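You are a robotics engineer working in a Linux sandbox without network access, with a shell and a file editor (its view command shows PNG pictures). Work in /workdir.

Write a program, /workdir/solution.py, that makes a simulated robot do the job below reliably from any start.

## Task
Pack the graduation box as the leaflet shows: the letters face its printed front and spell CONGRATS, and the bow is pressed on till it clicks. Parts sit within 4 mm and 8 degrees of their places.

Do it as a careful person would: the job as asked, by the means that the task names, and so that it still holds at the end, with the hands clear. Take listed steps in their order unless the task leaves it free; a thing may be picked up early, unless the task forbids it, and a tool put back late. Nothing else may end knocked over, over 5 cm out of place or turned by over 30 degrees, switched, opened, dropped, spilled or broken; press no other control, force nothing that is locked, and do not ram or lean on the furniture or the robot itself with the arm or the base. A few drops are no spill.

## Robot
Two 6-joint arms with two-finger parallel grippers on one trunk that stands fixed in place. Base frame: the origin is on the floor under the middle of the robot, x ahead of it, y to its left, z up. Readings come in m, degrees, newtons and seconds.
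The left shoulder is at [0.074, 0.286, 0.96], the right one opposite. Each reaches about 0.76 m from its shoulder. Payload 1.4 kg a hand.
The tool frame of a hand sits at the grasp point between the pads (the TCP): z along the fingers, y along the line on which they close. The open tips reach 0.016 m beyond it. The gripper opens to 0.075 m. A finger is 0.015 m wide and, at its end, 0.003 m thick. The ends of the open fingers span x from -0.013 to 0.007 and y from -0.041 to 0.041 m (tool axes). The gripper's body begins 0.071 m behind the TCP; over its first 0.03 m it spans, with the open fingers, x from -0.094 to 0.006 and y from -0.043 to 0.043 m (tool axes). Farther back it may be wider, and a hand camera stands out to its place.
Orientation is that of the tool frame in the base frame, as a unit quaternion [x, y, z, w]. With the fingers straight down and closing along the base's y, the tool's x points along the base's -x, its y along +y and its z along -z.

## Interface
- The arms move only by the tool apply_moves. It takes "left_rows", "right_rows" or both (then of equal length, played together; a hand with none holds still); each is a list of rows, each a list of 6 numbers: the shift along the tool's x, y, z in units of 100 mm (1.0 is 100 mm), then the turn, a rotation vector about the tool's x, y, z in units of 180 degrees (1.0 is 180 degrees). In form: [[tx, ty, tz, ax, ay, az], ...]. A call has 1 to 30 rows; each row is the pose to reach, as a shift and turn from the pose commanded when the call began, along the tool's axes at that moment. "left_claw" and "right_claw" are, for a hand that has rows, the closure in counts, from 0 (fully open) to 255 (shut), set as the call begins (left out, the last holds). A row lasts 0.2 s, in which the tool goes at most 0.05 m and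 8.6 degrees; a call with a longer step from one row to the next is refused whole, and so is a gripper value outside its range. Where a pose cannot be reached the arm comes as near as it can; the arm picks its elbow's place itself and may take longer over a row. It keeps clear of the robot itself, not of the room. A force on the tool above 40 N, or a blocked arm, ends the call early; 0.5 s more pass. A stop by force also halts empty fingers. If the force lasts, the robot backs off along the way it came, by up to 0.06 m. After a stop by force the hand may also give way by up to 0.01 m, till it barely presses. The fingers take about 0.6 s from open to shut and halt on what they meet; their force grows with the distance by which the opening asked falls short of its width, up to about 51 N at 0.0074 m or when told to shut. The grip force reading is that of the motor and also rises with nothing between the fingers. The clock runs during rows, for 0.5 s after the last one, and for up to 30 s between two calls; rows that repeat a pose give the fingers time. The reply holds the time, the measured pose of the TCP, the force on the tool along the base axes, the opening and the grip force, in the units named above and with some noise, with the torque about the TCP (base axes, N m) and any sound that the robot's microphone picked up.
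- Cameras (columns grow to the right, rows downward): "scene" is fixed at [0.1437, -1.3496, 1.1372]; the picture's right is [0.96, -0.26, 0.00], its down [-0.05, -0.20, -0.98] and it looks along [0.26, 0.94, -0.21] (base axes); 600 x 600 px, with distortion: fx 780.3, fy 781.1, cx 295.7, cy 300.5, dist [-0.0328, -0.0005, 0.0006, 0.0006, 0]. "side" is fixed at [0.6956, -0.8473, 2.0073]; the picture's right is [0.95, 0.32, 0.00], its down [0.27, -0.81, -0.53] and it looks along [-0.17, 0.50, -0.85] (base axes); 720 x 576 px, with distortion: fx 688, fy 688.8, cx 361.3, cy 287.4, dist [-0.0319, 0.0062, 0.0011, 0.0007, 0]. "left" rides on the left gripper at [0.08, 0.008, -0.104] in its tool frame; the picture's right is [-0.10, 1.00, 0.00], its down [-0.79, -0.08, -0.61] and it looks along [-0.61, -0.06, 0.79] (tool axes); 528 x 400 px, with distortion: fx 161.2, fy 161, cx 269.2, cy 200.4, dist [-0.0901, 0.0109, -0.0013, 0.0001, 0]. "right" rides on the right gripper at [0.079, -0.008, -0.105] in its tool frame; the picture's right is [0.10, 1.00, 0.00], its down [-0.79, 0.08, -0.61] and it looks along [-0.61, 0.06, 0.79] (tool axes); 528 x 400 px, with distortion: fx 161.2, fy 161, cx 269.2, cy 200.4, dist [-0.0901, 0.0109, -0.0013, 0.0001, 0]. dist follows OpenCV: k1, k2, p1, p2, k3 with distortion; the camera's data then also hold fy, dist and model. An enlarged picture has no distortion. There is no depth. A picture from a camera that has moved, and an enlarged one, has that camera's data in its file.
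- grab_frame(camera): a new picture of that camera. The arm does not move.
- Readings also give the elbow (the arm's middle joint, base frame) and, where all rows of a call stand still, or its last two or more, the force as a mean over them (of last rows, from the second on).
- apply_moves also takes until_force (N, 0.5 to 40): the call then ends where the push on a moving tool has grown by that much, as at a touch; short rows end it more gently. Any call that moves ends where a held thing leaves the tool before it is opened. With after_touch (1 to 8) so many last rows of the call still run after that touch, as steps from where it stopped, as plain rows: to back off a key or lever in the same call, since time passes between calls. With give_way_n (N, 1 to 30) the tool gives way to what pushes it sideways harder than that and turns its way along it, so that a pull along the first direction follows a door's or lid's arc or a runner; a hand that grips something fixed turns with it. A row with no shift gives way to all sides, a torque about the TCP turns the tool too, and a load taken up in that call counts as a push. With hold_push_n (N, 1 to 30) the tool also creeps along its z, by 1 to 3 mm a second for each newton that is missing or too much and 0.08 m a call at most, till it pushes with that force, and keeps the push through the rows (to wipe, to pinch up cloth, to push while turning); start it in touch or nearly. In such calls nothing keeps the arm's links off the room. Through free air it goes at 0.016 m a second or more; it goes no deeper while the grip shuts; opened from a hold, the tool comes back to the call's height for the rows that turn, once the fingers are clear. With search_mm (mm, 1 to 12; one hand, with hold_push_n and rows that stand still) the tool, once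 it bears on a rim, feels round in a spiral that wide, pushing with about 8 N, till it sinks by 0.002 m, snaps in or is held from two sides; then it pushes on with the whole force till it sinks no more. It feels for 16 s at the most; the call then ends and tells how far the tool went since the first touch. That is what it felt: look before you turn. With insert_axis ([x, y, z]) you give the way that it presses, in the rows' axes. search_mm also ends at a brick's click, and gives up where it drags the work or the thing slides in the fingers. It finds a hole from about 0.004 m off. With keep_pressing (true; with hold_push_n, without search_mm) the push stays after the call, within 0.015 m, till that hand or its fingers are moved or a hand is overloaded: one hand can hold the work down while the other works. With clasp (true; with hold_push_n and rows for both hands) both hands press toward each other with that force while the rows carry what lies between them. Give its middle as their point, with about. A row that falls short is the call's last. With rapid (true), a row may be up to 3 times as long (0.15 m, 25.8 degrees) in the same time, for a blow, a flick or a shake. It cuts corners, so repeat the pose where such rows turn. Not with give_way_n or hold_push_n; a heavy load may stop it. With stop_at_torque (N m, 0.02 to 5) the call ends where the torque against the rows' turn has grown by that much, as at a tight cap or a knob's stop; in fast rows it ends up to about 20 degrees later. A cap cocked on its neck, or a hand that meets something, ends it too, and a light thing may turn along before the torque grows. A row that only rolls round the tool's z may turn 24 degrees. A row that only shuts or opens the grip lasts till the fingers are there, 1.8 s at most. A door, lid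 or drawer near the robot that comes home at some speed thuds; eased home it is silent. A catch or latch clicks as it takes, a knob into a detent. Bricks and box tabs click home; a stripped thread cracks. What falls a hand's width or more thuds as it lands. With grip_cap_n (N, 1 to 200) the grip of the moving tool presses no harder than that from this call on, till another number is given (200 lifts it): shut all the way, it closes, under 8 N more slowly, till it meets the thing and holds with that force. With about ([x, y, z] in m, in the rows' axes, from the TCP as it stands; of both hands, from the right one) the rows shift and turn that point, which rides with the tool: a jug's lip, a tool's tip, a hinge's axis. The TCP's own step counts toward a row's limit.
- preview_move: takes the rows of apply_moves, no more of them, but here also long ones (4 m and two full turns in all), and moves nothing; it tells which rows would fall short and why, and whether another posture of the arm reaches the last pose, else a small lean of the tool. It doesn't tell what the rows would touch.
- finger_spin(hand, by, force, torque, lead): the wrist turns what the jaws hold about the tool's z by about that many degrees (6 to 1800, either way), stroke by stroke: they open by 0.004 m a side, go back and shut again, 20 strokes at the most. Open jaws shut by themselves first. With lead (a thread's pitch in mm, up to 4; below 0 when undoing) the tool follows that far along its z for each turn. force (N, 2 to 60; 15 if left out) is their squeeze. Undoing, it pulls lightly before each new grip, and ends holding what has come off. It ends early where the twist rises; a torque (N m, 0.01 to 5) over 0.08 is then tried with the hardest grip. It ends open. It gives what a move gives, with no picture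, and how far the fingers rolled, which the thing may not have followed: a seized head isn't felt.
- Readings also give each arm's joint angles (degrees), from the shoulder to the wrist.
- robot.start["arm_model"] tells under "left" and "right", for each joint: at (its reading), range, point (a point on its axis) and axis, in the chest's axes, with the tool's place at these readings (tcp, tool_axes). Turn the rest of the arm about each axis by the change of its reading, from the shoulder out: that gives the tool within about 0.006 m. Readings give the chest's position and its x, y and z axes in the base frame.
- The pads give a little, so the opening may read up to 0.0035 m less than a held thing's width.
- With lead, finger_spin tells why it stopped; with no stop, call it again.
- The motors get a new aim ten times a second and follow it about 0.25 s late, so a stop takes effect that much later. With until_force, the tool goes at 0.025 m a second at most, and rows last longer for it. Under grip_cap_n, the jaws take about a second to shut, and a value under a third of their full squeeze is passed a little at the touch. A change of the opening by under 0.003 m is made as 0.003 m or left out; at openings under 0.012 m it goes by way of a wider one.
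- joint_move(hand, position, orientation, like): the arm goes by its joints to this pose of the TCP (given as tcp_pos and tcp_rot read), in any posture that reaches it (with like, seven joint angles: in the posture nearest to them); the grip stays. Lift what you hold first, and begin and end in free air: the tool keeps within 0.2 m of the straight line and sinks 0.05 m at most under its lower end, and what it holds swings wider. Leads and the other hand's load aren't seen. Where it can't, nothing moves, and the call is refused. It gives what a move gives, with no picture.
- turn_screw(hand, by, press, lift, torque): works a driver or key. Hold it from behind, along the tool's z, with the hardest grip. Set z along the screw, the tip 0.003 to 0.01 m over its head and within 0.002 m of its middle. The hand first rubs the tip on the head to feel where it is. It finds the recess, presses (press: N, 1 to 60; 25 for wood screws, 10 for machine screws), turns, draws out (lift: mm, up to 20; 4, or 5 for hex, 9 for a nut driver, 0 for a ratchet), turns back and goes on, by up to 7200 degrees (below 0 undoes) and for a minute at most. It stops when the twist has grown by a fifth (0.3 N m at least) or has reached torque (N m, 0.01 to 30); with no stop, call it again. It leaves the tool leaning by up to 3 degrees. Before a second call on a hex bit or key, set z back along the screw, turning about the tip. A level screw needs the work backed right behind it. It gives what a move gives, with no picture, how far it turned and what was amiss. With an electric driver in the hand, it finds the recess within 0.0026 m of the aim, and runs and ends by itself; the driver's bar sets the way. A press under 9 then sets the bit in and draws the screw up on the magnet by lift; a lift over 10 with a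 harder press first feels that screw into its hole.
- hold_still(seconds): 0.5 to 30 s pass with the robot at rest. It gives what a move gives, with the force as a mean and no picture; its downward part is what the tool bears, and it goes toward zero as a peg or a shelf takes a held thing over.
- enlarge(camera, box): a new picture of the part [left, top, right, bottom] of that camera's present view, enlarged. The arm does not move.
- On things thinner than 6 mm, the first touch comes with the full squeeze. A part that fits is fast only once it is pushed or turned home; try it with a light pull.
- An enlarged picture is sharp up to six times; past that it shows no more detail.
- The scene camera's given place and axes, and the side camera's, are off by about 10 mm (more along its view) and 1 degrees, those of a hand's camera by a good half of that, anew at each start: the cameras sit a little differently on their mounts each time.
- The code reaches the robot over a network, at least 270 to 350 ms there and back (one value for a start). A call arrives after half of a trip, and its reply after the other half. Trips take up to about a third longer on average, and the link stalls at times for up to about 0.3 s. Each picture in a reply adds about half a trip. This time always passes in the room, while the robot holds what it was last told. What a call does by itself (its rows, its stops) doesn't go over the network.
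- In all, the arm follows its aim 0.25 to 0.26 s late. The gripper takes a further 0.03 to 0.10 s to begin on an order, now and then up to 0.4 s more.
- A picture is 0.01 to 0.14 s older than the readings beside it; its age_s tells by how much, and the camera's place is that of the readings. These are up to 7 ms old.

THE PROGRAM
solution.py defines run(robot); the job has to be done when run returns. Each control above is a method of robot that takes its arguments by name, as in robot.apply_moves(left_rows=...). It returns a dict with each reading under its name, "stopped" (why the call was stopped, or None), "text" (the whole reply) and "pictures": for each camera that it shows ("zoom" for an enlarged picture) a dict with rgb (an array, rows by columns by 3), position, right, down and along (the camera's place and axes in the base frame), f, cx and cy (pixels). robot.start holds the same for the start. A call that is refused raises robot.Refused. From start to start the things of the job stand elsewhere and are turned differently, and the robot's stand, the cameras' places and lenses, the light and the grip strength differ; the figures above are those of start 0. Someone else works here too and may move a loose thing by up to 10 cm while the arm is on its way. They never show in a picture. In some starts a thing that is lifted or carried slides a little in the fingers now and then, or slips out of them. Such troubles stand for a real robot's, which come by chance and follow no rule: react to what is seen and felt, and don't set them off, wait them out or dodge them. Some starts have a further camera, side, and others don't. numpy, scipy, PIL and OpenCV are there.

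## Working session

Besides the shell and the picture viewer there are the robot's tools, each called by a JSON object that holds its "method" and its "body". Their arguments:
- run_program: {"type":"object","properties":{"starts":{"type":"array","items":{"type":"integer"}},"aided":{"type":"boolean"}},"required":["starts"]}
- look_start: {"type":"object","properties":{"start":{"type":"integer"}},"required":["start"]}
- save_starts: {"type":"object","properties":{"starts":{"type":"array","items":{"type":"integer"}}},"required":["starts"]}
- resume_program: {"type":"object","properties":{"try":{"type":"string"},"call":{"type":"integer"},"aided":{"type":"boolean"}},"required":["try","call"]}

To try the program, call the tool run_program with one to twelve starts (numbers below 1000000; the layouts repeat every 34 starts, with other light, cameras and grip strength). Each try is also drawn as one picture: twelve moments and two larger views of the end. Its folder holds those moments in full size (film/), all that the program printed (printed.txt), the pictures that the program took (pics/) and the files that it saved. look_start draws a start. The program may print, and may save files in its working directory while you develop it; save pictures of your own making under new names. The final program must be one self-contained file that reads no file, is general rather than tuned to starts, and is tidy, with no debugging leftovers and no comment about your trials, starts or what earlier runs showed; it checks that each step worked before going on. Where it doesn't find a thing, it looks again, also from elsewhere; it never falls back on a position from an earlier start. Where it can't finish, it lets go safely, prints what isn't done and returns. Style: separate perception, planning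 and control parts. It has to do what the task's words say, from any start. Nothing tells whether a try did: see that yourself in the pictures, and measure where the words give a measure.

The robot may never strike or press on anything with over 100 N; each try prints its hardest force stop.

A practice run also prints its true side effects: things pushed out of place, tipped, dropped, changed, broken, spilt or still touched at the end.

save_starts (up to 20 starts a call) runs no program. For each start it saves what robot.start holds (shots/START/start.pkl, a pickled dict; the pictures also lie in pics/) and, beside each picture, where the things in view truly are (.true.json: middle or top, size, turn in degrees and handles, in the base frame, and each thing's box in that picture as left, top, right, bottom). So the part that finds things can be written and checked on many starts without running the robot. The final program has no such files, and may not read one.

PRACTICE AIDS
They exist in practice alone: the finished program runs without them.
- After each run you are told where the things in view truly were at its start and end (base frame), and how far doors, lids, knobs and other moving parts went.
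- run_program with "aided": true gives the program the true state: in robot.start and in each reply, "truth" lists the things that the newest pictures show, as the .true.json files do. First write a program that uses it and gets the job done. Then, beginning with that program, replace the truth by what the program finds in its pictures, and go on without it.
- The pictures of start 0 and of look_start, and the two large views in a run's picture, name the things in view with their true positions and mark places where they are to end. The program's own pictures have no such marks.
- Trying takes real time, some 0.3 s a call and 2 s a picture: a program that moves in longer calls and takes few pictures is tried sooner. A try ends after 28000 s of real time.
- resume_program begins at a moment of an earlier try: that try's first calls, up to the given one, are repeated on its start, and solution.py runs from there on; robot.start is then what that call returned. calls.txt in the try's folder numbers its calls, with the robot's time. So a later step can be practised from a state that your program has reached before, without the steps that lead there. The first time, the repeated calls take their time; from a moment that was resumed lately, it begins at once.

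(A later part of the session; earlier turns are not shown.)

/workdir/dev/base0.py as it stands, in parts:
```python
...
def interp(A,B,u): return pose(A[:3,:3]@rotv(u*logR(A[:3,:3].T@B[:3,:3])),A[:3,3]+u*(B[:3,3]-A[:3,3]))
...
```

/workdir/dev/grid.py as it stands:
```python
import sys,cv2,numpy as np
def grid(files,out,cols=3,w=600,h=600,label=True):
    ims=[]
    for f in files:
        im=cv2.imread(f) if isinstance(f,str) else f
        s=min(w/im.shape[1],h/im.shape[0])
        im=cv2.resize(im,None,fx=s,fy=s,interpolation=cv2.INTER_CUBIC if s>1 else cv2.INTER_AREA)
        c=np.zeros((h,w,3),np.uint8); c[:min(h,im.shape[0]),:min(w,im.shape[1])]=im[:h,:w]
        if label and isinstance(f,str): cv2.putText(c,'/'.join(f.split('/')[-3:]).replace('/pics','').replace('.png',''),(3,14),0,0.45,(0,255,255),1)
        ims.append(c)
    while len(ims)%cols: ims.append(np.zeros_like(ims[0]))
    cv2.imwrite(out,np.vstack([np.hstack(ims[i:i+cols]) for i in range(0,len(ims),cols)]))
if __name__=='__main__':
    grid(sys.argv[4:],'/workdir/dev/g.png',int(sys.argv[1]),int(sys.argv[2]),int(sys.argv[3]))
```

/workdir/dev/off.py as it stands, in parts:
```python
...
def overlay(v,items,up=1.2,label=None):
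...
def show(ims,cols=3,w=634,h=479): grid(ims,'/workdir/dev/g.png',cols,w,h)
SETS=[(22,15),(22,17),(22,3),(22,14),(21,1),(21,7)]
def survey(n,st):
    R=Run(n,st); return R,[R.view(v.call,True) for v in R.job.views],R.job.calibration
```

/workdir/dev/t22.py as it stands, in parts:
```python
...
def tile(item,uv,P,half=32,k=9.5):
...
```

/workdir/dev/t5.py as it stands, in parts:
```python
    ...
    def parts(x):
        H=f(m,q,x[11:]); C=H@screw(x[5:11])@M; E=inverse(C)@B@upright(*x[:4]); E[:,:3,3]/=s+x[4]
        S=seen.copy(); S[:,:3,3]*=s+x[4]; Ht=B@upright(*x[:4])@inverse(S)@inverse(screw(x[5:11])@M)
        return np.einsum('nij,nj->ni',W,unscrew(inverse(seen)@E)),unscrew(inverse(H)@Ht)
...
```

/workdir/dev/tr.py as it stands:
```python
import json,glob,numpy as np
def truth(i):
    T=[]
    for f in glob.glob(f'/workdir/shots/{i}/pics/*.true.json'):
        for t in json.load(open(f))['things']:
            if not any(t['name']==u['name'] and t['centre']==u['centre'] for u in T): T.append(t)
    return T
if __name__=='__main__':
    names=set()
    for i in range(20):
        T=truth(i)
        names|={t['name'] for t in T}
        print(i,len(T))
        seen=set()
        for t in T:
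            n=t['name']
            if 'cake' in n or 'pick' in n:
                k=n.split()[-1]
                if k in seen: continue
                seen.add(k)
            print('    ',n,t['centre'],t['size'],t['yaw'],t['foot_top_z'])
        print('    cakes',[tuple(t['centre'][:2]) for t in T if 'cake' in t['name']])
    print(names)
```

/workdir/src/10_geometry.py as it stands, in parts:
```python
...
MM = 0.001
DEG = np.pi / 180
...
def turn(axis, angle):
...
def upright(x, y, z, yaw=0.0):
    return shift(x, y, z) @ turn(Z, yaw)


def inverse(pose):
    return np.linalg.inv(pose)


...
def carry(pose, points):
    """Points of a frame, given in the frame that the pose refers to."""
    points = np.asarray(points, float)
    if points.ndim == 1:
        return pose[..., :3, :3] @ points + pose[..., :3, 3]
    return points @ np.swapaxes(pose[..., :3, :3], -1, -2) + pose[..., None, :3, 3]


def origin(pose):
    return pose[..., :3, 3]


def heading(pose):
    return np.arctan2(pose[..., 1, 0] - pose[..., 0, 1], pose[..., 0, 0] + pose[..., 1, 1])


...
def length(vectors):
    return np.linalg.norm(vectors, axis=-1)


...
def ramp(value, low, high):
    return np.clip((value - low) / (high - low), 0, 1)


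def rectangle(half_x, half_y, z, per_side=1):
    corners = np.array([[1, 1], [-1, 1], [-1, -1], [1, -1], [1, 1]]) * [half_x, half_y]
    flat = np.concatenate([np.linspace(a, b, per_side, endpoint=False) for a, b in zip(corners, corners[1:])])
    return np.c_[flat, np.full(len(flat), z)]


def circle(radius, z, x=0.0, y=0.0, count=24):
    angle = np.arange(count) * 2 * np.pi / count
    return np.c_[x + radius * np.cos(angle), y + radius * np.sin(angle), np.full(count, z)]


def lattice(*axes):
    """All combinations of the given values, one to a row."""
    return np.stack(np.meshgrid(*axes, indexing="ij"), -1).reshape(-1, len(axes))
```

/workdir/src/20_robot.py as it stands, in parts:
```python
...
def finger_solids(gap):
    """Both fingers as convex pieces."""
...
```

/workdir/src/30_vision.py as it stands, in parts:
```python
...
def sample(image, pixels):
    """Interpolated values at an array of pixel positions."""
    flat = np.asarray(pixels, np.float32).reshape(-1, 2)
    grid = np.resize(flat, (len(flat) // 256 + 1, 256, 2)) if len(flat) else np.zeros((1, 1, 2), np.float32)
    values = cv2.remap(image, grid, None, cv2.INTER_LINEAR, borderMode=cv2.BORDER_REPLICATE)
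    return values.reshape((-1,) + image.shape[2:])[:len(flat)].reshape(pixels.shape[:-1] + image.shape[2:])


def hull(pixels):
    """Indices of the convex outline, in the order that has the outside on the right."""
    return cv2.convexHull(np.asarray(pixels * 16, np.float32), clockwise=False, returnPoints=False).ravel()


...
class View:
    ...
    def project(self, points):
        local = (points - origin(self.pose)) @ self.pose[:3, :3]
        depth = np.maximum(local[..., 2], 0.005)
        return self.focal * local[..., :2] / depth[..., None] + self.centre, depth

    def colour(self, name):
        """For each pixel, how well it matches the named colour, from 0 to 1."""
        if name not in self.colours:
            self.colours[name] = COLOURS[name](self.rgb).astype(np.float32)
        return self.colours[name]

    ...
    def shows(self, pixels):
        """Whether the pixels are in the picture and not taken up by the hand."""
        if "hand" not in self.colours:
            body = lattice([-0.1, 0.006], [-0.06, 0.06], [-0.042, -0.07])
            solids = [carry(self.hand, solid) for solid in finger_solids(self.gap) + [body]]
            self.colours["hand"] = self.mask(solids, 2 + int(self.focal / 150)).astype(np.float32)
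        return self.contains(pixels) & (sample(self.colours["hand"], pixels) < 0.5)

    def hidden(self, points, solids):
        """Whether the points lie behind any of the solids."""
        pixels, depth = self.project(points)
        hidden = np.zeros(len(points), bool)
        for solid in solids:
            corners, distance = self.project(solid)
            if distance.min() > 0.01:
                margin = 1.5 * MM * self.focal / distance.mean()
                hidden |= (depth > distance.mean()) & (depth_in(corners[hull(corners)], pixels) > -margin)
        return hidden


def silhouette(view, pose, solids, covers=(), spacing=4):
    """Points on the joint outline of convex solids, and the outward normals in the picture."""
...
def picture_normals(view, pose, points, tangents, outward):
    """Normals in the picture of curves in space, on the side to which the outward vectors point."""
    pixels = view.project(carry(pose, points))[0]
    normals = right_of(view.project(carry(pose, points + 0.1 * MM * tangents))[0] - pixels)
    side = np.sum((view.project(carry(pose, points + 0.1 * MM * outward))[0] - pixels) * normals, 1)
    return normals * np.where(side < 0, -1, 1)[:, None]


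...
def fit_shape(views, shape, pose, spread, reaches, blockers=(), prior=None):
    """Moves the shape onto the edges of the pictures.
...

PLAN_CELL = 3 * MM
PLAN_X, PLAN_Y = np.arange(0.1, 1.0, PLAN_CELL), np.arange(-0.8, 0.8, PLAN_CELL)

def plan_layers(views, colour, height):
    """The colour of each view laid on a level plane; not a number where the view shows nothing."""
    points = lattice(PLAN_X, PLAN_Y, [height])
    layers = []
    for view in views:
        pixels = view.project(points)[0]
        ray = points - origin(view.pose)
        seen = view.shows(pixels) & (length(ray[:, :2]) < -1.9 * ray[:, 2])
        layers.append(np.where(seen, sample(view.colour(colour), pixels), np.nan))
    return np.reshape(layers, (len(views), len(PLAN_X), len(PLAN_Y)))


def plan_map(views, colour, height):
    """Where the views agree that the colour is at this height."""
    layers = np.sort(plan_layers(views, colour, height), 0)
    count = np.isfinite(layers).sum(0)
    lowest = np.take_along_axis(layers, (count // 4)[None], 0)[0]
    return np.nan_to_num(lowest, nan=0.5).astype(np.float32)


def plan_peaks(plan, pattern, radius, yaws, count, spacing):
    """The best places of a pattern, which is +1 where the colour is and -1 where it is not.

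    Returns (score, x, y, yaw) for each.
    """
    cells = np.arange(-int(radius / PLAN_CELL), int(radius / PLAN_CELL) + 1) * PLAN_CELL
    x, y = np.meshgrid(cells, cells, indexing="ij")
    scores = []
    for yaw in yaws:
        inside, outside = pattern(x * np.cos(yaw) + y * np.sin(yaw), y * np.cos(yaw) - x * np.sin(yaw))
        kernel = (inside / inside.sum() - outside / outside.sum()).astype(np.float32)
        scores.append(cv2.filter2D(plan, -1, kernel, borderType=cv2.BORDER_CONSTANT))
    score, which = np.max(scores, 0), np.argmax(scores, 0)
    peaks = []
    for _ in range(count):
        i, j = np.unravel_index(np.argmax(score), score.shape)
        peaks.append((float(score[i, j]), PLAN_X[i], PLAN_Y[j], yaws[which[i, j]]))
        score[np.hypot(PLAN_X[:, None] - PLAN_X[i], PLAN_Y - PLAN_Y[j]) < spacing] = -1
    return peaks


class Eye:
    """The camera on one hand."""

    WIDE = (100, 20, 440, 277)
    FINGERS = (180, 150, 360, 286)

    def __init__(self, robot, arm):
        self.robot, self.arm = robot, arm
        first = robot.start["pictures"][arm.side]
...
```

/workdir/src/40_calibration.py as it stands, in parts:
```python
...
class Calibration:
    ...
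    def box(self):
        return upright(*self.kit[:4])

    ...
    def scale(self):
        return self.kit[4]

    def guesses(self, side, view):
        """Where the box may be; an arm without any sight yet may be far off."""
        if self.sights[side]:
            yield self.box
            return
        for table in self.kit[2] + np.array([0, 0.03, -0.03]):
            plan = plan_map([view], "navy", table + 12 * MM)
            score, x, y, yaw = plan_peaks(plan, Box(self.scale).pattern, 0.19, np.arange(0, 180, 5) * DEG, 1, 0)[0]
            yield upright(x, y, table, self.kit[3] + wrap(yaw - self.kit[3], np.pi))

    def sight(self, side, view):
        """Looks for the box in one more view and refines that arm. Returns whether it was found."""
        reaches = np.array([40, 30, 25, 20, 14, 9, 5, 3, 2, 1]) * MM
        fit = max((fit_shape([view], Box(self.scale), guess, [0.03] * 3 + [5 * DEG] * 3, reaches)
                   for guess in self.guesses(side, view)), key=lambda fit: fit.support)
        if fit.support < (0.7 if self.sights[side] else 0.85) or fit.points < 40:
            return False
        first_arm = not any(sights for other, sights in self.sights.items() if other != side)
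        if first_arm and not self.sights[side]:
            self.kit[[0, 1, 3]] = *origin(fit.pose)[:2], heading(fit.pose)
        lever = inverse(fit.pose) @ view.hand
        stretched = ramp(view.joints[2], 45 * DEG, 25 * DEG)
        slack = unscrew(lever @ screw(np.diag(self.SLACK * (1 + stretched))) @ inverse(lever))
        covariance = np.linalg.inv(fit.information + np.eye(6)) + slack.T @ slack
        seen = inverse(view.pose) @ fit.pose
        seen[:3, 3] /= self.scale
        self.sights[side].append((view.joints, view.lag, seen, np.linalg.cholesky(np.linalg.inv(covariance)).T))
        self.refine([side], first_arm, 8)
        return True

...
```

View /workdir/dev/g.png

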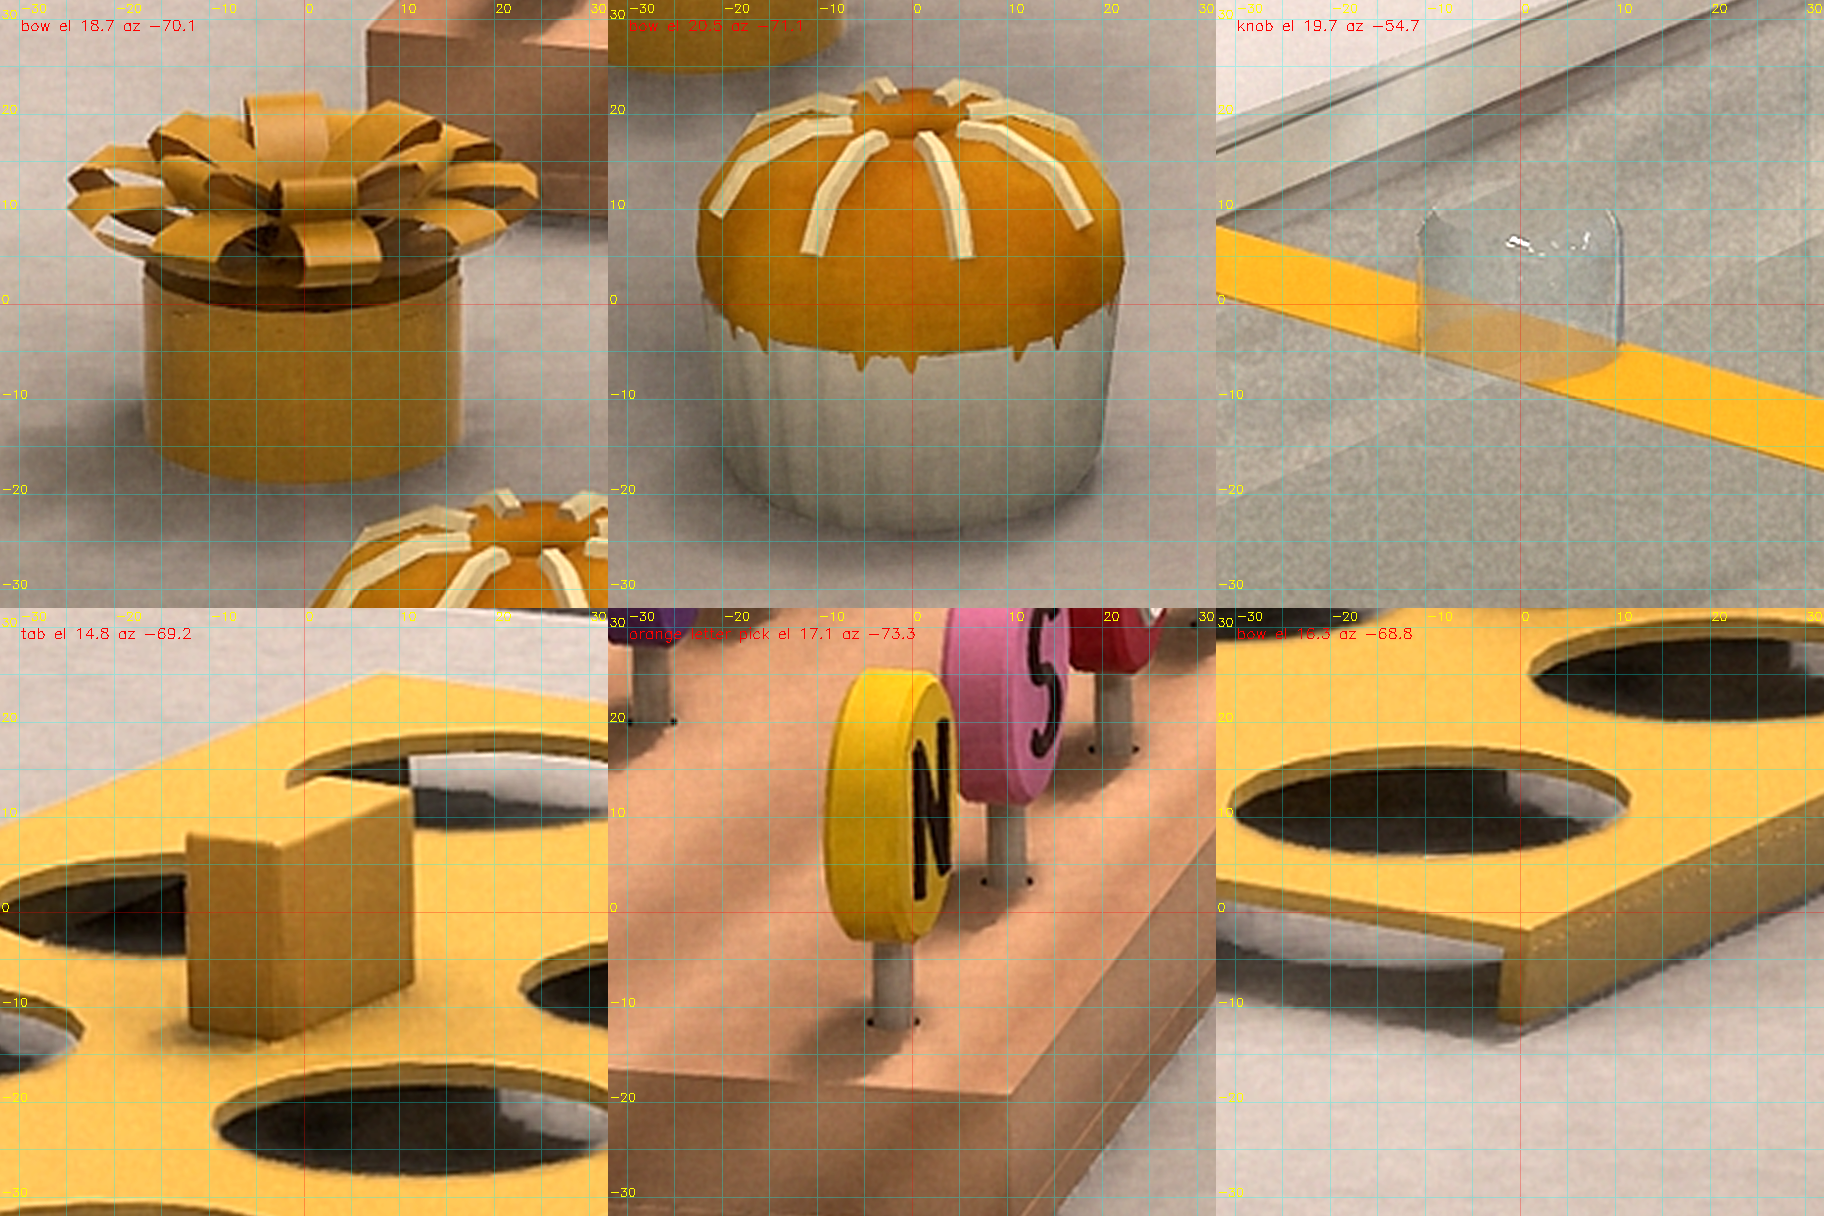

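```bash
cd /workdir && cat > src/25_shapes.py <<'EOF'


# ======================================================================================
# The parts. Sizes are in mm for the full-size kit; all of them follow one measured scale.
# A part's frame stands on its foot, with x along its long side. The box is printed on -y.
# ======================================================================================

# As the leaflet shows them: the back row, then the front row, each from the left.
SLOTS = [(x, y) for y in (33.76, -33.76) for x in (-92.4, -30.8, 30.8, 92.4)]
FLAVOURS = ["chocolate", "lemon", "red velvet", "lemon", "lemon", "red velvet", "lemon", "chocolate"]
LETTERS = "CONGRATS"
LETTER_HUES = np.array([355, 27, 50, 120, 183, 217, 272, 325]) * DEG


def total(rgb):
    return rgb.sum(-1) + 0.05


def saturation(rgb):
    return (rgb.max(-1) - rgb.min(-1)) / total(rgb)


def hue(rgb):
    return np.arctan2(np.sqrt(3) * (rgb[..., 1] - rgb[..., 2]), 2 * rgb[..., 0] - rgb[..., 1] - rgb[..., 2])


def vivid(rgb):
    """Strong colours, and weaker ones that are no shade of wood."""
    cool = np.maximum(rgb[..., 2] - rgb[..., 1], rgb[..., 1] - rgb[..., 0]) / total(rgb)
    weak = ramp(saturation(rgb), 0.07, 0.13) * ramp(cool, 0.02, 0.06)
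    return np.maximum(ramp(saturation(rgb), 0.3, 0.42), weak) * ramp(total(rgb), 0.4, 0.7)


COLOURS = {
    "navy": lambda c: ramp((c[..., 2] - c[..., 0]) / total(c), 0.06, 0.16),
    "gold": lambda c: ramp((np.minimum(c[..., 0], 1.3 * c[..., 1]) - c[..., 2]) / total(c), 0.06, 0.18),
    "warm": lambda c: ramp((c[..., 0] - c[..., 2]) / total(c), 0.04, 0.12),
    "crumb": lambda c: ramp(c[..., 2], 0.45, 0.2),
    "blue": lambda c: c[..., 2],
    "red share": lambda c: c[..., 0] / total(c),
    "vivid": vivid,
    "finger": lambda c: ramp(total(c) / 3, 0.65, 0.45) * ramp(saturation(c), 0.2, 0.1),
}


def block(half_x, half_y, low, high, per_side=1):
    return np.r_[rectangle(half_x, half_y, low, per_side), rectangle(half_x, half_y, high, per_side)]


def lathe(*profile):
    return np.concatenate([circle(radius, z) for radius, z in profile])


class Shape:
    """A part whose outline shows as the end of one colour."""

    colour = plan_colour = None
    plan_height = 0
    plan_yaws = np.arange(0, 180, 3) * DEG
    is_hand = False

    def __init__(self, scale=1.0):
        self.unit = scale * MM
        self.solids = [solid * self.unit for solid in self.build()]
        self.corners = np.concatenate(self.solids + [np.zeros((1, 3))])
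        self.height, self.radius = self.corners[:, 2].max(), length(self.corners[:, :2]).max()

    def build(self):
        """Its convex pieces."""
        return []

    def pattern(self, x, y):
        """Where the plan colour is and where it is not, seen from above."""
        radius = np.hypot(x, y)
        return radius < 18, (radius > 29) & (radius < 35)

    def contour(self, view, pose):
        """Points of its edges, their normals in the picture, and the colour that ends there."""
        return [(*silhouette(view, pose, self.solids), self.colour)]

    def settle(self, views, pose):
        """A first guess that is near enough for the fit of the edges."""
        return pose


class Fingers(Shape):
    is_hand = True

    def contour(self, view, pose):
        points, normals = silhouette(view, pose, finger_solids(view.gap))
        tips = points[:, 2] > -0.04
        return [(points[tips], normals[tips], "finger")]


class Box(Shape):
    colour = plan_colour = "navy"
    plan_height = 12

    def build(self):
        return [block(139, 79.3, 0, 3.7, 6), np.r_[block(133.1, 73.5, 3.7, 19.6, 6), rectangle(131.1, 71.5, 23.6, 6)]]

    def pattern(self, x, y):
        edge = np.maximum(np.abs(x) - 133, np.abs(y) - 73)
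        return (edge > -14) & (edge < -2), (edge > 14) & (edge < 26)

    def print_seen(self, views, pose):
        """How plainly the lettering shows on the wall at -y."""
        band = lattice(np.arange(-120, 121, 2), [-73.5], [9, 11, 13, 15])
        views = [view for view in views if self.faces(view, pose, band[len(band) // 2], [0, -1, 0]) > 0.3]
        lettered, blank = band[np.abs(band[:, 0]) < 60], band[np.abs(band[:, 0]) > 90]
        return [contrast([view], "red share", lettered * self.unit, blank * self.unit, pose) for view in views]

    def faces(self, view, pose, point, normal):
        ray = carry(inverse(pose), origin(view.pose)) - point * self.unit
        return ray @ normal / length(ray)


class Insert(Shape):
    colour = plan_colour = "gold"
    plan_height = 12

    def build(self):
        legs = [np.r_[lattice([-129, 129], [side * 69.45, side * 67], [10.4]), lattice([-124.3, 124.3], [side * 65.1], [0])]
                for side in (1, -1)]
        return [block(129, 69.45, 10.4, 12.7, 6), block(13.5, 5.6, 12.7, 34)] + legs

    def pattern(self, x, y):
        hole = np.min([np.hypot(x - a, y - b) for a, b in SLOTS], 0)
        edge = np.maximum(np.abs(x) - 129, np.abs(y) - 69.45)
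        return (edge < -3) & (hole > 25), (hole < 16) | (edge > 6) & (edge < 14)

    def contour(self, view, pose):
        inward = -np.tile(circle(1, 0, count=16), (len(SLOTS), 1))
        rims = (np.repeat(np.c_[SLOTS, np.full(len(SLOTS), 12.7)], 16, 0) - 22 * inward) * self.unit
        far = np.sum((carry(inverse(pose), origin(view.pose)) - rims) * inward, 1) > 0
        rims[far, 2] = 10.4 * self.unit
        normals = picture_normals(view, pose, rims, np.cross(inward, [0, 0, 1]), inward)
        return super().contour(view, pose) + [(rims, normals, self.colour)]


class Cake(Shape):
    colour, plan_colour = "crumb", "warm"
    plan_height, plan_yaws = 30, [0.0]
    SPOKE = np.array([[6.8, 39.8], [14.5, 37.6], [20.5, 31.4]])

    def build(self):
        return [lathe((21.7, 20.8), (22.5, 24), (20, 30.5), (14, 36.3), (6.5, 38.8)), lathe((19, 0), (21.7, 20.8))]

    def spokes(self, offset=0.0, radii=(9, 12, 15.5, 18.5)):
        """Points on the eight lines of icing, or that angle beside them."""
        profile = np.c_[radii, np.zeros(len(radii)), np.interp(radii, *self.SPOKE.T)]
        return carry(turn(Z, np.arange(8) * np.pi / 4 + offset), profile).reshape(-1, 3) * self.unit

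    def icing(self, views, poses):
        return contrast(views, "blue", self.spokes(), self.spokes(np.pi / 8), poses)

    def settle(self, views, pose, reach=12 * MM):
        for span, step, yaws in ((reach, 1.5 * MM, np.arange(0, 45, 7.5)), (1.5 * MM, 0.5 * MM, np.arange(-6, 7, 2))):
            steps = np.arange(-span, span + step / 2, step)
            x, y, yaw = lattice(steps, steps, yaws * DEG).T
            poses = pose @ upright(x, y, 0, yaw)
            pose = poses[np.argmax(self.icing(views, poses))]
        return pose

    def contour(self, view, pose):
        points = self.spokes(radii=np.arange(8, 20, 1.5))
        along = self.spokes(radii=np.arange(8, 20, 1.5) + 0.1) - points
        along /= length(along)[:, None]
        across = np.cross([0, 0, 1], points)
        across /= length(across)[:, None]
        rays = carry(inverse(pose), origin(view.pose)) - points
        facing = np.sum(np.cross(along, across) * rays, 1) > 0.25 * length(rays)
        points, along, across = points[facing], along[facing], across[facing]
        edges = [(points + side * 1.3 * self.unit * across, picture_normals(view, pose, points, along, -side * across), self.colour)
                 for side in (1, -1)]
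        return [(*silhouette(view, pose, self.solids[:1]), self.colour)] + edges


class Bow(Shape):
    colour, plan_colour = "gold", "warm"
    plan_height, plan_yaws = 27, [0.0]

    def build(self):
        return [lathe((16.7, 0), (16.7, 21)), lathe((16.7, 21), (24.5, 26.5), (16, 32.5))]


class Rack(Shape):
    plan_colour, plan_height = "vivid", 43
    HOLES = lattice([-76.5, -25.5, 25.5, 76.5], [-27.5, 27.5])

    def build(self):
        return [block(102, 43, 0, 20)]

    def pattern(self, x, y):
        along, across = np.abs(np.abs(np.abs(x) - 51) - 25.5), np.abs(np.abs(y) - 27.5)
        return (along < 9) & (across < 4.5), (along > 20) & (along < 32) & (across < 8) | (np.abs(y) < 5) & (np.abs(x) < 90)


class Pick(Shape):
    MIDDLE = 38.5

    def __init__(self, scale, colour):
        super().__init__(scale)
        self.colour = colour

    def build(self):
        disc = lathe((13.5, -4), (14.5, -3), (14.5, 3), (13.5, 4))
        return [disc[:, [0, 2, 1]] + [0, 0, self.MIDDLE], lathe((2.1, 0), (2.1, 24))]

    def contour(self, view, pose):
        return [(*silhouette(view, pose, self.solids[:1]), self.colour)]


class Lid(Shape):
    colour = plan_colour = "gold"
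    plan_height = TOP = 78
    HALF = 137, 77
    RIBBON, TAIL = 7, 20

    def build(self):
        return [block(*self.HALF, 0, self.TOP, 6), lathe((10.6, self.TOP), (10.6, self.TOP + 16))]

    def pattern(self, x, y):
        x, y = np.abs(x), np.abs(y)
        return (x < 5) & (y < 75), (x > 12) & (x < 24) & (y < 75) | (x < 8) & (y > 84) & (y < 96)

    def contour(self, view, pose):
        width, across = self.RIBBON, self.HALF[1]
        strips = [rectangle(width, across, self.TOP)]
        strips += [lattice([-width, width], [side * across], [self.TAIL, self.TOP]) for side in (1, -1)]
        points, normals = silhouette(view, pose, [strip * self.unit for strip in strips])
        clear = ~view.hidden(carry(pose, points), [carry(pose, self.solids[1])], front_only=False)
        return [(points[clear], normals[clear], self.colour)]
EOF
python3 - <<'EOF'
p='/workdir/src/30_vision.py'; s=open(p).read()
s=s.replace('''        """For each pixel, how well it matches the named colour, from 0 to 1."""
        if name not in self.colours:
            self.colours[name] = COLOURS[name](self.rgb).astype(np.float32)
''','''        """For each pixel, how well it matches a named colour or a given (r, g, b), from 0 to 1."""
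        if name not in self.colours:
            self.colours[name] = (COLOURS[name](self.rgb) if name in COLOURS else likeness(self.rgb, name)).astype(np.float32)
''')
s=s.replace("def hidden(self, points, solids):","def hidden(self, points, solids, front_only=True):")
s=s.replace("hidden |= (depth > distance.mean()) &","hidden |= (depth > distance.mean() * front_only) &")
s=s.replace('''def hull(pixels):''','''def likeness(rgb, sample_rgb):
    chroma = np.array(sample_rgb) / total(np.array(sample_rgb))
    strength = length(chroma - chroma.mean())
    return ramp(length(rgb / total(rgb)[..., None] - chroma), 0.04 + 0.35 * strength, 0.02 + 0.15 * strength)


def hull(pixels):''')
s=s.replace('''PLAN_CELL = 3''','''def contrast(views, colour, marked, blank, poses):
    """For each pose, the colour's mean at the marked points less that at the blank ones."""
    means = []
    for points in (marked, blank):
        amount, count = 0.0, 0.2 * len(points)
        for view in views:
            pixels = view.project(carry(poses, points))[0]
            seen = view.shows(pixels)
            amount, count = amount + np.sum(seen * sample(view.colour(colour), pixels), -1), count + seen.sum(-1)
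        means.append((amount, count - 0.2 * len(points), count))
    (on, on_count, on_full), (off, off_count, off_full) = means
    trust = np.minimum(on_count / on_full, off_count / off_full)
    return trust * (on / np.maximum(on_count, 1) - off / np.maximum(off_count, 1))


PLAN_CELL = 3''')
i=s.index('def plan_layers'); j=s.index('class Eye:')
s=s[:i]+'''def plan_map(views, colour, height):
    """Where the views agree that the colour is at this height; one half where none shows anything."""
    points = lattice(PLAN_X, PLAN_Y, [height])
    layers = []
    for view in views:
        pixels = view.project(points)[0]
        ray = points - origin(view.pose)
        seen = view.shows(pixels) & (length(ray[:, :2]) < -1.9 * ray[:, 2])
        layers.append(np.where(seen, sample(view.colour(colour), pixels), np.nan))
    layers = np.sort(layers, 0)
    lowest = np.take_along_axis(layers, np.isfinite(layers).sum(0, keepdims=True) // 4, 0)
    return np.nan_to_num(lowest, nan=0.5).astype(np.float32).reshape(len(PLAN_X), len(PLAN_Y))


def candidates(views, shape, table, count=1, allowed=None):
    """The places on the table where the shape's pattern shows best, as (score, pose)."""
    plan = plan_map(views, shape.plan_colour, table + shape.plan_height * shape.unit)
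    reach = int(1.25 * shape.radius / PLAN_CELL) + 3
    x, y = np.mgrid[-reach:reach + 1, -reach:reach + 1] * PLAN_CELL / shape.unit
    scores = []
    for yaw in shape.plan_yaws:
        inside, outside = shape.pattern(x * np.cos(yaw) + y * np.sin(yaw), y * np.cos(yaw) - x * np.sin(yaw))
        scores.append(cv2.filter2D(plan, -1, (inside / inside.sum() - outside / outside.sum()).astype(np.float32)))
    score, which, spots = np.max(scores, 0).ravel(), np.argmax(scores, 0).ravel(), lattice(PLAN_X, PLAN_Y)
    if allowed:
        score[~allowed(spots)] = -1
    found = []
    for _ in range(count):
        best = np.argmax(score)
        found.append((float(score[best]), upright(*spots[best], table, shape.plan_yaws[which[best]])))
        score[length(spots - spots[best]) < 0.04] = -1
    return found


'''+s[j:]
open(p,'w').write(s)
p='/workdir/src/40_calibration.py'; s=open(p).read()
i=s.index('            plan = plan_map([view]'); j=s.index('    def sight(')
s=s[:i]+'''            pose = candidates([view], Box(self.scale), table)[0][1]
            yield pose @ turn(Z, np.pi * round((self.kit[3] - heading(pose)) / np.pi))

'''+s[j:]
open(p,'w').write(s)
EOF
cd dev; cat > t23.py <<'EOF'
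from off import *
def best_views(views,P,k=2):
    sc=[]
    for v in views:
        px,d=v.project(P+circle(.022,0)); ray=origin(v.pose)-P
        sc.append(v.shows(px).all()*v.focal/length(ray)*(ray[2]/length(ray))**1.5)
    return [views[i] for i in np.argsort(sc)[::-1][:k] if sc[i]>0]
for n,st in SETS:
    R,views,c=survey(n,st); T=c.kit[2]; t=time.time(); tr=truth(st); off=c.kit[:2]-tr[0]['centre'][:2]
    cakes=[k for k in tr if 'cake' in k['name']]; xy=np.array([k['centre'][:2] for k in cakes])+off
    ins=candidates(views,Insert(c.scale),T)[0]; rack=candidates(views,Rack(c.scale),T)[0]
    big=[(Insert(c.scale),ins[1]),(Rack(c.scale),rack[1]),(Box(c.scale),c.box)]
    def allowed(spots,m=0.015):
        ok=np.ones(len(spots),bool)
        for sh,p in big:
            l=np.abs(carry(inverse(p),np.c_[spots,0*spots[:,0]])[:,:2]); ok&=(l>sh.corners[:,:2].max(0)+m).any(1)
        return ok
    lid=candidates(views,Lid(c.scale),T,2,lambda s:allowed(s,.06))
    print(st,'ins %.2f rack %.2f lid %.2f %.2f'%(ins[0],rack[0],lid[0][0],lid[1][0]))
    big.append((Lid(c.scale),lid[0][1]))
    allv=[R.view(k,True) for k in sorted(R.views)]; B=Box(c.scale)
    print('  print',[np.round(np.median(x),3) if len(x:=B.print_seen(allv,p)) else None for p in (c.box,c.box@turn(Z,np.pi))],round(c.kit[3]/DEG),tr[0]['yaw'])
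    C=Cake(c.scale)
    for sc,p in candidates(views,C,T,13,allowed):
        bv=best_views(views,carry(p,[0,0,.03]),1); q=C.settle(bv,p); d=length(xy-origin(q)[:2]); k=np.argmin(d)
        col=np.median(sample(bv[0].rgb,bv[0].project(carry(q,C.spokes(np.pi/8)))[0]),0) if bv else 0
        print('   %.2f icing %.2f'%(sc,C.icing(bv,q)),origin(q)[:2],col,cakes[k]['name'][:5]+' %.1f'%(d[k]/MM) if d[k]<.02 else '')
EOF
python3 t23.py
```

```text
15 ins 0.98 rack 0.78 lid 0.85 0.58
  print [np.float64(0.102), None] -88 -88.0
   0.99 icing 0.30 [0.717 0.111] [0.929 0.718 0.374] lemon 0.6
   0.99 icing 0.08 [ 0.451 -0.096] [0.601 0.466 0.14 ] 
   0.97 icing 0.41 [0.468 0.243] [0.926 0.669 0.281] lemon 1.3
   0.95 icing 0.38 [0.447 0.128] [0.938 0.698 0.306] lemon 1.2
   0.93 icing 0.48 [0.397 0.351] [0.899 0.637 0.253] lemon 0.7
   0.85 icing 0.62 [0.364 0.447] [0.393 0.137 0.14 ] red v 0.4
   0.78 icing 0.58 [0.471 0.402] [0.408 0.168 0.152] red v 0.6
   0.60 icing 0.05 [0.8   0.088] [0.652 0.591 0.477] 
   0.52 icing 0.65 [0.423 0.034] [0.202 0.157 0.143] choco 2.0
   0.50 icing 0.04 [0.776 0.251] [0.413 0.373 0.369] 
   0.50 icing 0.05 [0.829 0.08 ] [0.498 0.47  0.444] 
   0.48 icing 0.03 [ 0.841 -0.008] [0.584 0.513 0.401] 
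   0.44 icing 0.00 [0.954 0.306] 0 
17 ins 0.97 rack 0.65 lid 0.80 0.60
  print [np.float64(0.124), None] -78 -78.0
   1.00 icing 0.50 [0.399 0.456] [0.921 0.597 0.074] lemon 4.5
   1.00 icing 0.48 [0.411 0.14 ] [0.954 0.626 0.104] lemon 0.9
   1.00 icing 0.51 [0.415 0.356] [0.937 0.592 0.085] lemon 3.2
   1.00 icing 0.29 [0.735 0.061] [0.957 0.688 0.298] lemon 1.4
   1.00 icing 0.15 [ 0.466 -0.008] [0.851 0.748 0.195] 
   0.94 icing 0.53 [0.53  0.296] [0.435 0.15  0.103] red v 1.4
   0.94 icing 0.54 [0.5   0.177] [0.467 0.159 0.133] red v 1.9
   0.87 icing 0.55 [0.489 0.514] [0.205 0.151 0.092] choco 5.2
   0.74 icing 0.62 [0.422 0.211] [0.205 0.143 0.093] choco 1.5
   0.58 icing 0.05 [0.826 0.128] [0.499 0.465 0.31 ] 
   0.56 icing 0.05 [ 0.804 -0.04 ] [0.613 0.533 0.329] 
   0.54 icing 0.05 [ 0.909 -0.147] [0.699 0.622 0.346] 
   0.51 icing 0.05 [0.844 0.095] [0.627 0.528 0.35 ] 
3 ins 0.98 rack 0.69 lid 0.87 0.58
  print [np.float64(0.086), None] -86 -86.0
   0.99 icing 0.07 [ 0.409 -0.131] [0.854 0.735 0.332] 
   0.98 icing 0.44 [0.372 0.498] [1.002 0.791 0.282] lemon 3.4
   0.98 icing 0.34 [0.444 0.163] [1.025 0.837 0.371] lemon 2.8
   0.97 icing 0.34 [0.681 0.135] [1.015 0.826 0.391] lemon 1.6
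   0.94 icing 0.44 [0.414 0.285] [0.979 0.773 0.281] lemon 2.5
   0.75 icing 0.63 [0.424 0.379] [0.486 0.233 0.162] red v 3.9
   0.70 icing 0.77 [0.36  0.048] [0.525 0.23  0.161] red v 1.8
   0.55 icing 0.05 [0.792 0.133] [0.826 0.741 0.509] 
   0.52 icing 0.72 [0.553 0.2  ] [0.241 0.205 0.157] choco 1.1
   0.43 icing 0.11 [ 0.835 -0.063] [0.937 0.853 0.715] 
   0.43 icing 0.06 [ 0.767 -0.019] [0.865 0.76  0.542] 
   0.42 icing 0.04 [ 0.765 -0.072] [0.858 0.736 0.432] 
   0.40 icing 0.06 [0.786 0.086] [0.75  0.728 0.594] 
14 ins 0.78 rack 0.59 lid 0.91 0.62
  print [None, np.float64(0.114)] 87 -93.0
   1.00 icing 0.41 [0.407 0.378] [1.011 0.622 0.227] lemon 1.1
   1.00 icing 0.33 [0.457 0.461] [0.992 0.644 0.297] lemon 1.4
   0.99 icing 0.55 [0.553 0.436] [1.064 0.636 0.19 ] lemon 1.1
   0.96 icing 0.11 [ 0.394 -0.05 ] [0.945 0.804 0.347] 
   0.95 icing 0.29 [0.501 0.267] [1.066 0.699 0.353] lemon 0.5
   0.66 icing 0.65 [0.557 0.353] [0.226 0.158 0.136] choco 1.6
   0.60 icing 0.50 [0.396 0.131] [0.541 0.199 0.24 ] red v 0.5
   0.59 icing 0.52 [0.406 0.23 ] [0.539 0.163 0.227] red v 0.2
   0.57 icing 0.05 [ 0.686 -0.095] [0.67  0.607 0.454] 
   0.55 icing 0.04 [0.736 0.07 ] [0.607 0.51  0.366] 
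   0.49 icing 0.62 [0.403 0.056] [0.24  0.169 0.15 ] choco 1.4
   0.44 icing 0.01 [0.859 0.274] [0.72  0.681 0.585] 
   0.42 icing 0.03 [0.928 0.066] [0.755 0.665 0.577] 
1 ins 1.00 rack 0.67 lid 0.89 0.59
  print [np.float64(0.101), None] -91 -91.0
   1.00 icing 0.47 [0.313 0.127] [1.083 0.738 0.16 ] lemon 1.7
   1.00 icing 0.66 [0.525 0.228] [1.111 0.719 0.111] lemon 2.5
   1.00 icing 0.30 [0.415 0.56 ] [0.975 0.691 0.284] lemon 4.2
   0.99 icing 0.09 [ 0.36  -0.029] [1.085 0.92  0.379] 
   0.99 icing 0.67 [0.49  0.403] [1.089 0.716 0.102] lemon 1.9
   0.88 icing 0.67 [0.482 0.482] [0.551 0.151 0.141] red v 1.5
   0.82 icing 0.46 [0.641 0.052] [0.634 0.378 0.281] red v 3.8
   0.72 icing 0.54 [0.416 0.299] [0.255 0.181 0.129] choco 1.2
   0.67 icing 0.61 [0.328 0.204] [0.252 0.182 0.138] choco 1.6
   0.64 icing 0.04 [0.765 0.015] [0.788 0.682 0.582] 
   0.50 icing 0.09 [ 0.748 -0.041] [0.694 0.615 0.502] 
   0.50 icing 0.04 [ 0.797 -0.247] [0.9   0.805 0.755] 
   0.46 icing 0.05 [ 0.8   -0.163] [0.815 0.755 0.648] 
7 ins 1.00 rack 0.78 lid 0.91 0.68
  print [np.float64(0.0), None] -87 93.0
   1.00 icing 0.11 [ 0.442 -0.122] [1.084 0.808 0.194] 
   0.99 icing 0.59 [0.399 0.442] [1.033 0.678 0.102] lemon 1.4
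   0.99 icing 0.56 [0.445 0.246] [1.05  0.704 0.112] lemon 1.1
   0.98 icing 0.51 [0.468 0.124] [1.051 0.723 0.143] lemon 0.2
   0.97 icing 0.51 [ 0.374 -0.001] [0.937 0.631 0.093] lemon 1.2
   0.93 icing 0.71 [0.374 0.184] [0.533 0.147 0.131] red v 1.4
   0.87 icing 0.69 [0.372 0.339] [0.504 0.139 0.127] red v 1.5
   0.77 icing 0.70 [0.444 0.355] [0.207 0.147 0.107] choco 0.9
   0.66 icing 0.71 [0.472 0.033] [0.217 0.159 0.121] choco 0.8
   0.55 icing 0.05 [0.833 0.001] [0.621 0.517 0.473] 
   0.48 icing 0.04 [ 0.836 -0.194] [0.883 0.768 0.568] 
   0.46 icing 0.05 [ 0.843 -0.259] [0.72  0.612 0.456] 
   0.44 icing 0.05 [ 0.785 -0.227] [0.662 0.558 0.427] 
```

```bash
cd /workdir && python3 - <<'EOF'
p='/workdir/src/25_shapes.py'; s=open(p).read()
s=s.replace('''    "warm": lambda c: ramp((c[..., 0] - c[..., 2]) / total(c), 0.04, 0.12),''','''    "not table": lambda c: np.maximum(ramp((c[..., 0] - c[..., 2]) / total(c), 0.04, 0.12), ramp(total(c), 1.7, 1.2)),''')
s=s.replace('"warm"','"not table"')
open(p,'w').write(s)
EOF
cd dev; cat > t24.py <<'EOF'
from off import *
ims=[]
for n,st in [(22,17),(22,3),(21,7)]:
    R,views,c=survey(n,st); T=c.kit[2]; L=Lid(c.scale)
    p=candidates(views,L,T,1,lambda s:s[:,1]>0.1)[0][1]
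    vs=[v for v in views if v.shows(v.project(carry(p,L.corners))[0]).mean()>.6]
    f=fit_shape(vs,L,p,[.02,.02,.02,1e-4,1e-4,5*DEG],np.array([10,7,5,3,2,1])*MM); print(st,len(vs),f.support,origin(f.pose)-[0,0,T])
    wire=np.r_[rectangle(*L.HALF,0,40),rectangle(*L.HALF,L.TOP,40)]*L.unit
    for v in vs[:2]: ims.append(overlay(v,[(L,f.pose),(wire,f.pose,(255,0,0)),(L.solids[1],f.pose,(0,160,0))],1.7))
show(ims,2,898,678)
EOF
python3 t24.py
```

```text
17 2 0.6484375 [0.679 0.403 0.01 ]
3 2 0.6234567901234568 [0.69  0.351 0.004]
7 5 0.5153061224489796 [0.616 0.257 0.002]
```

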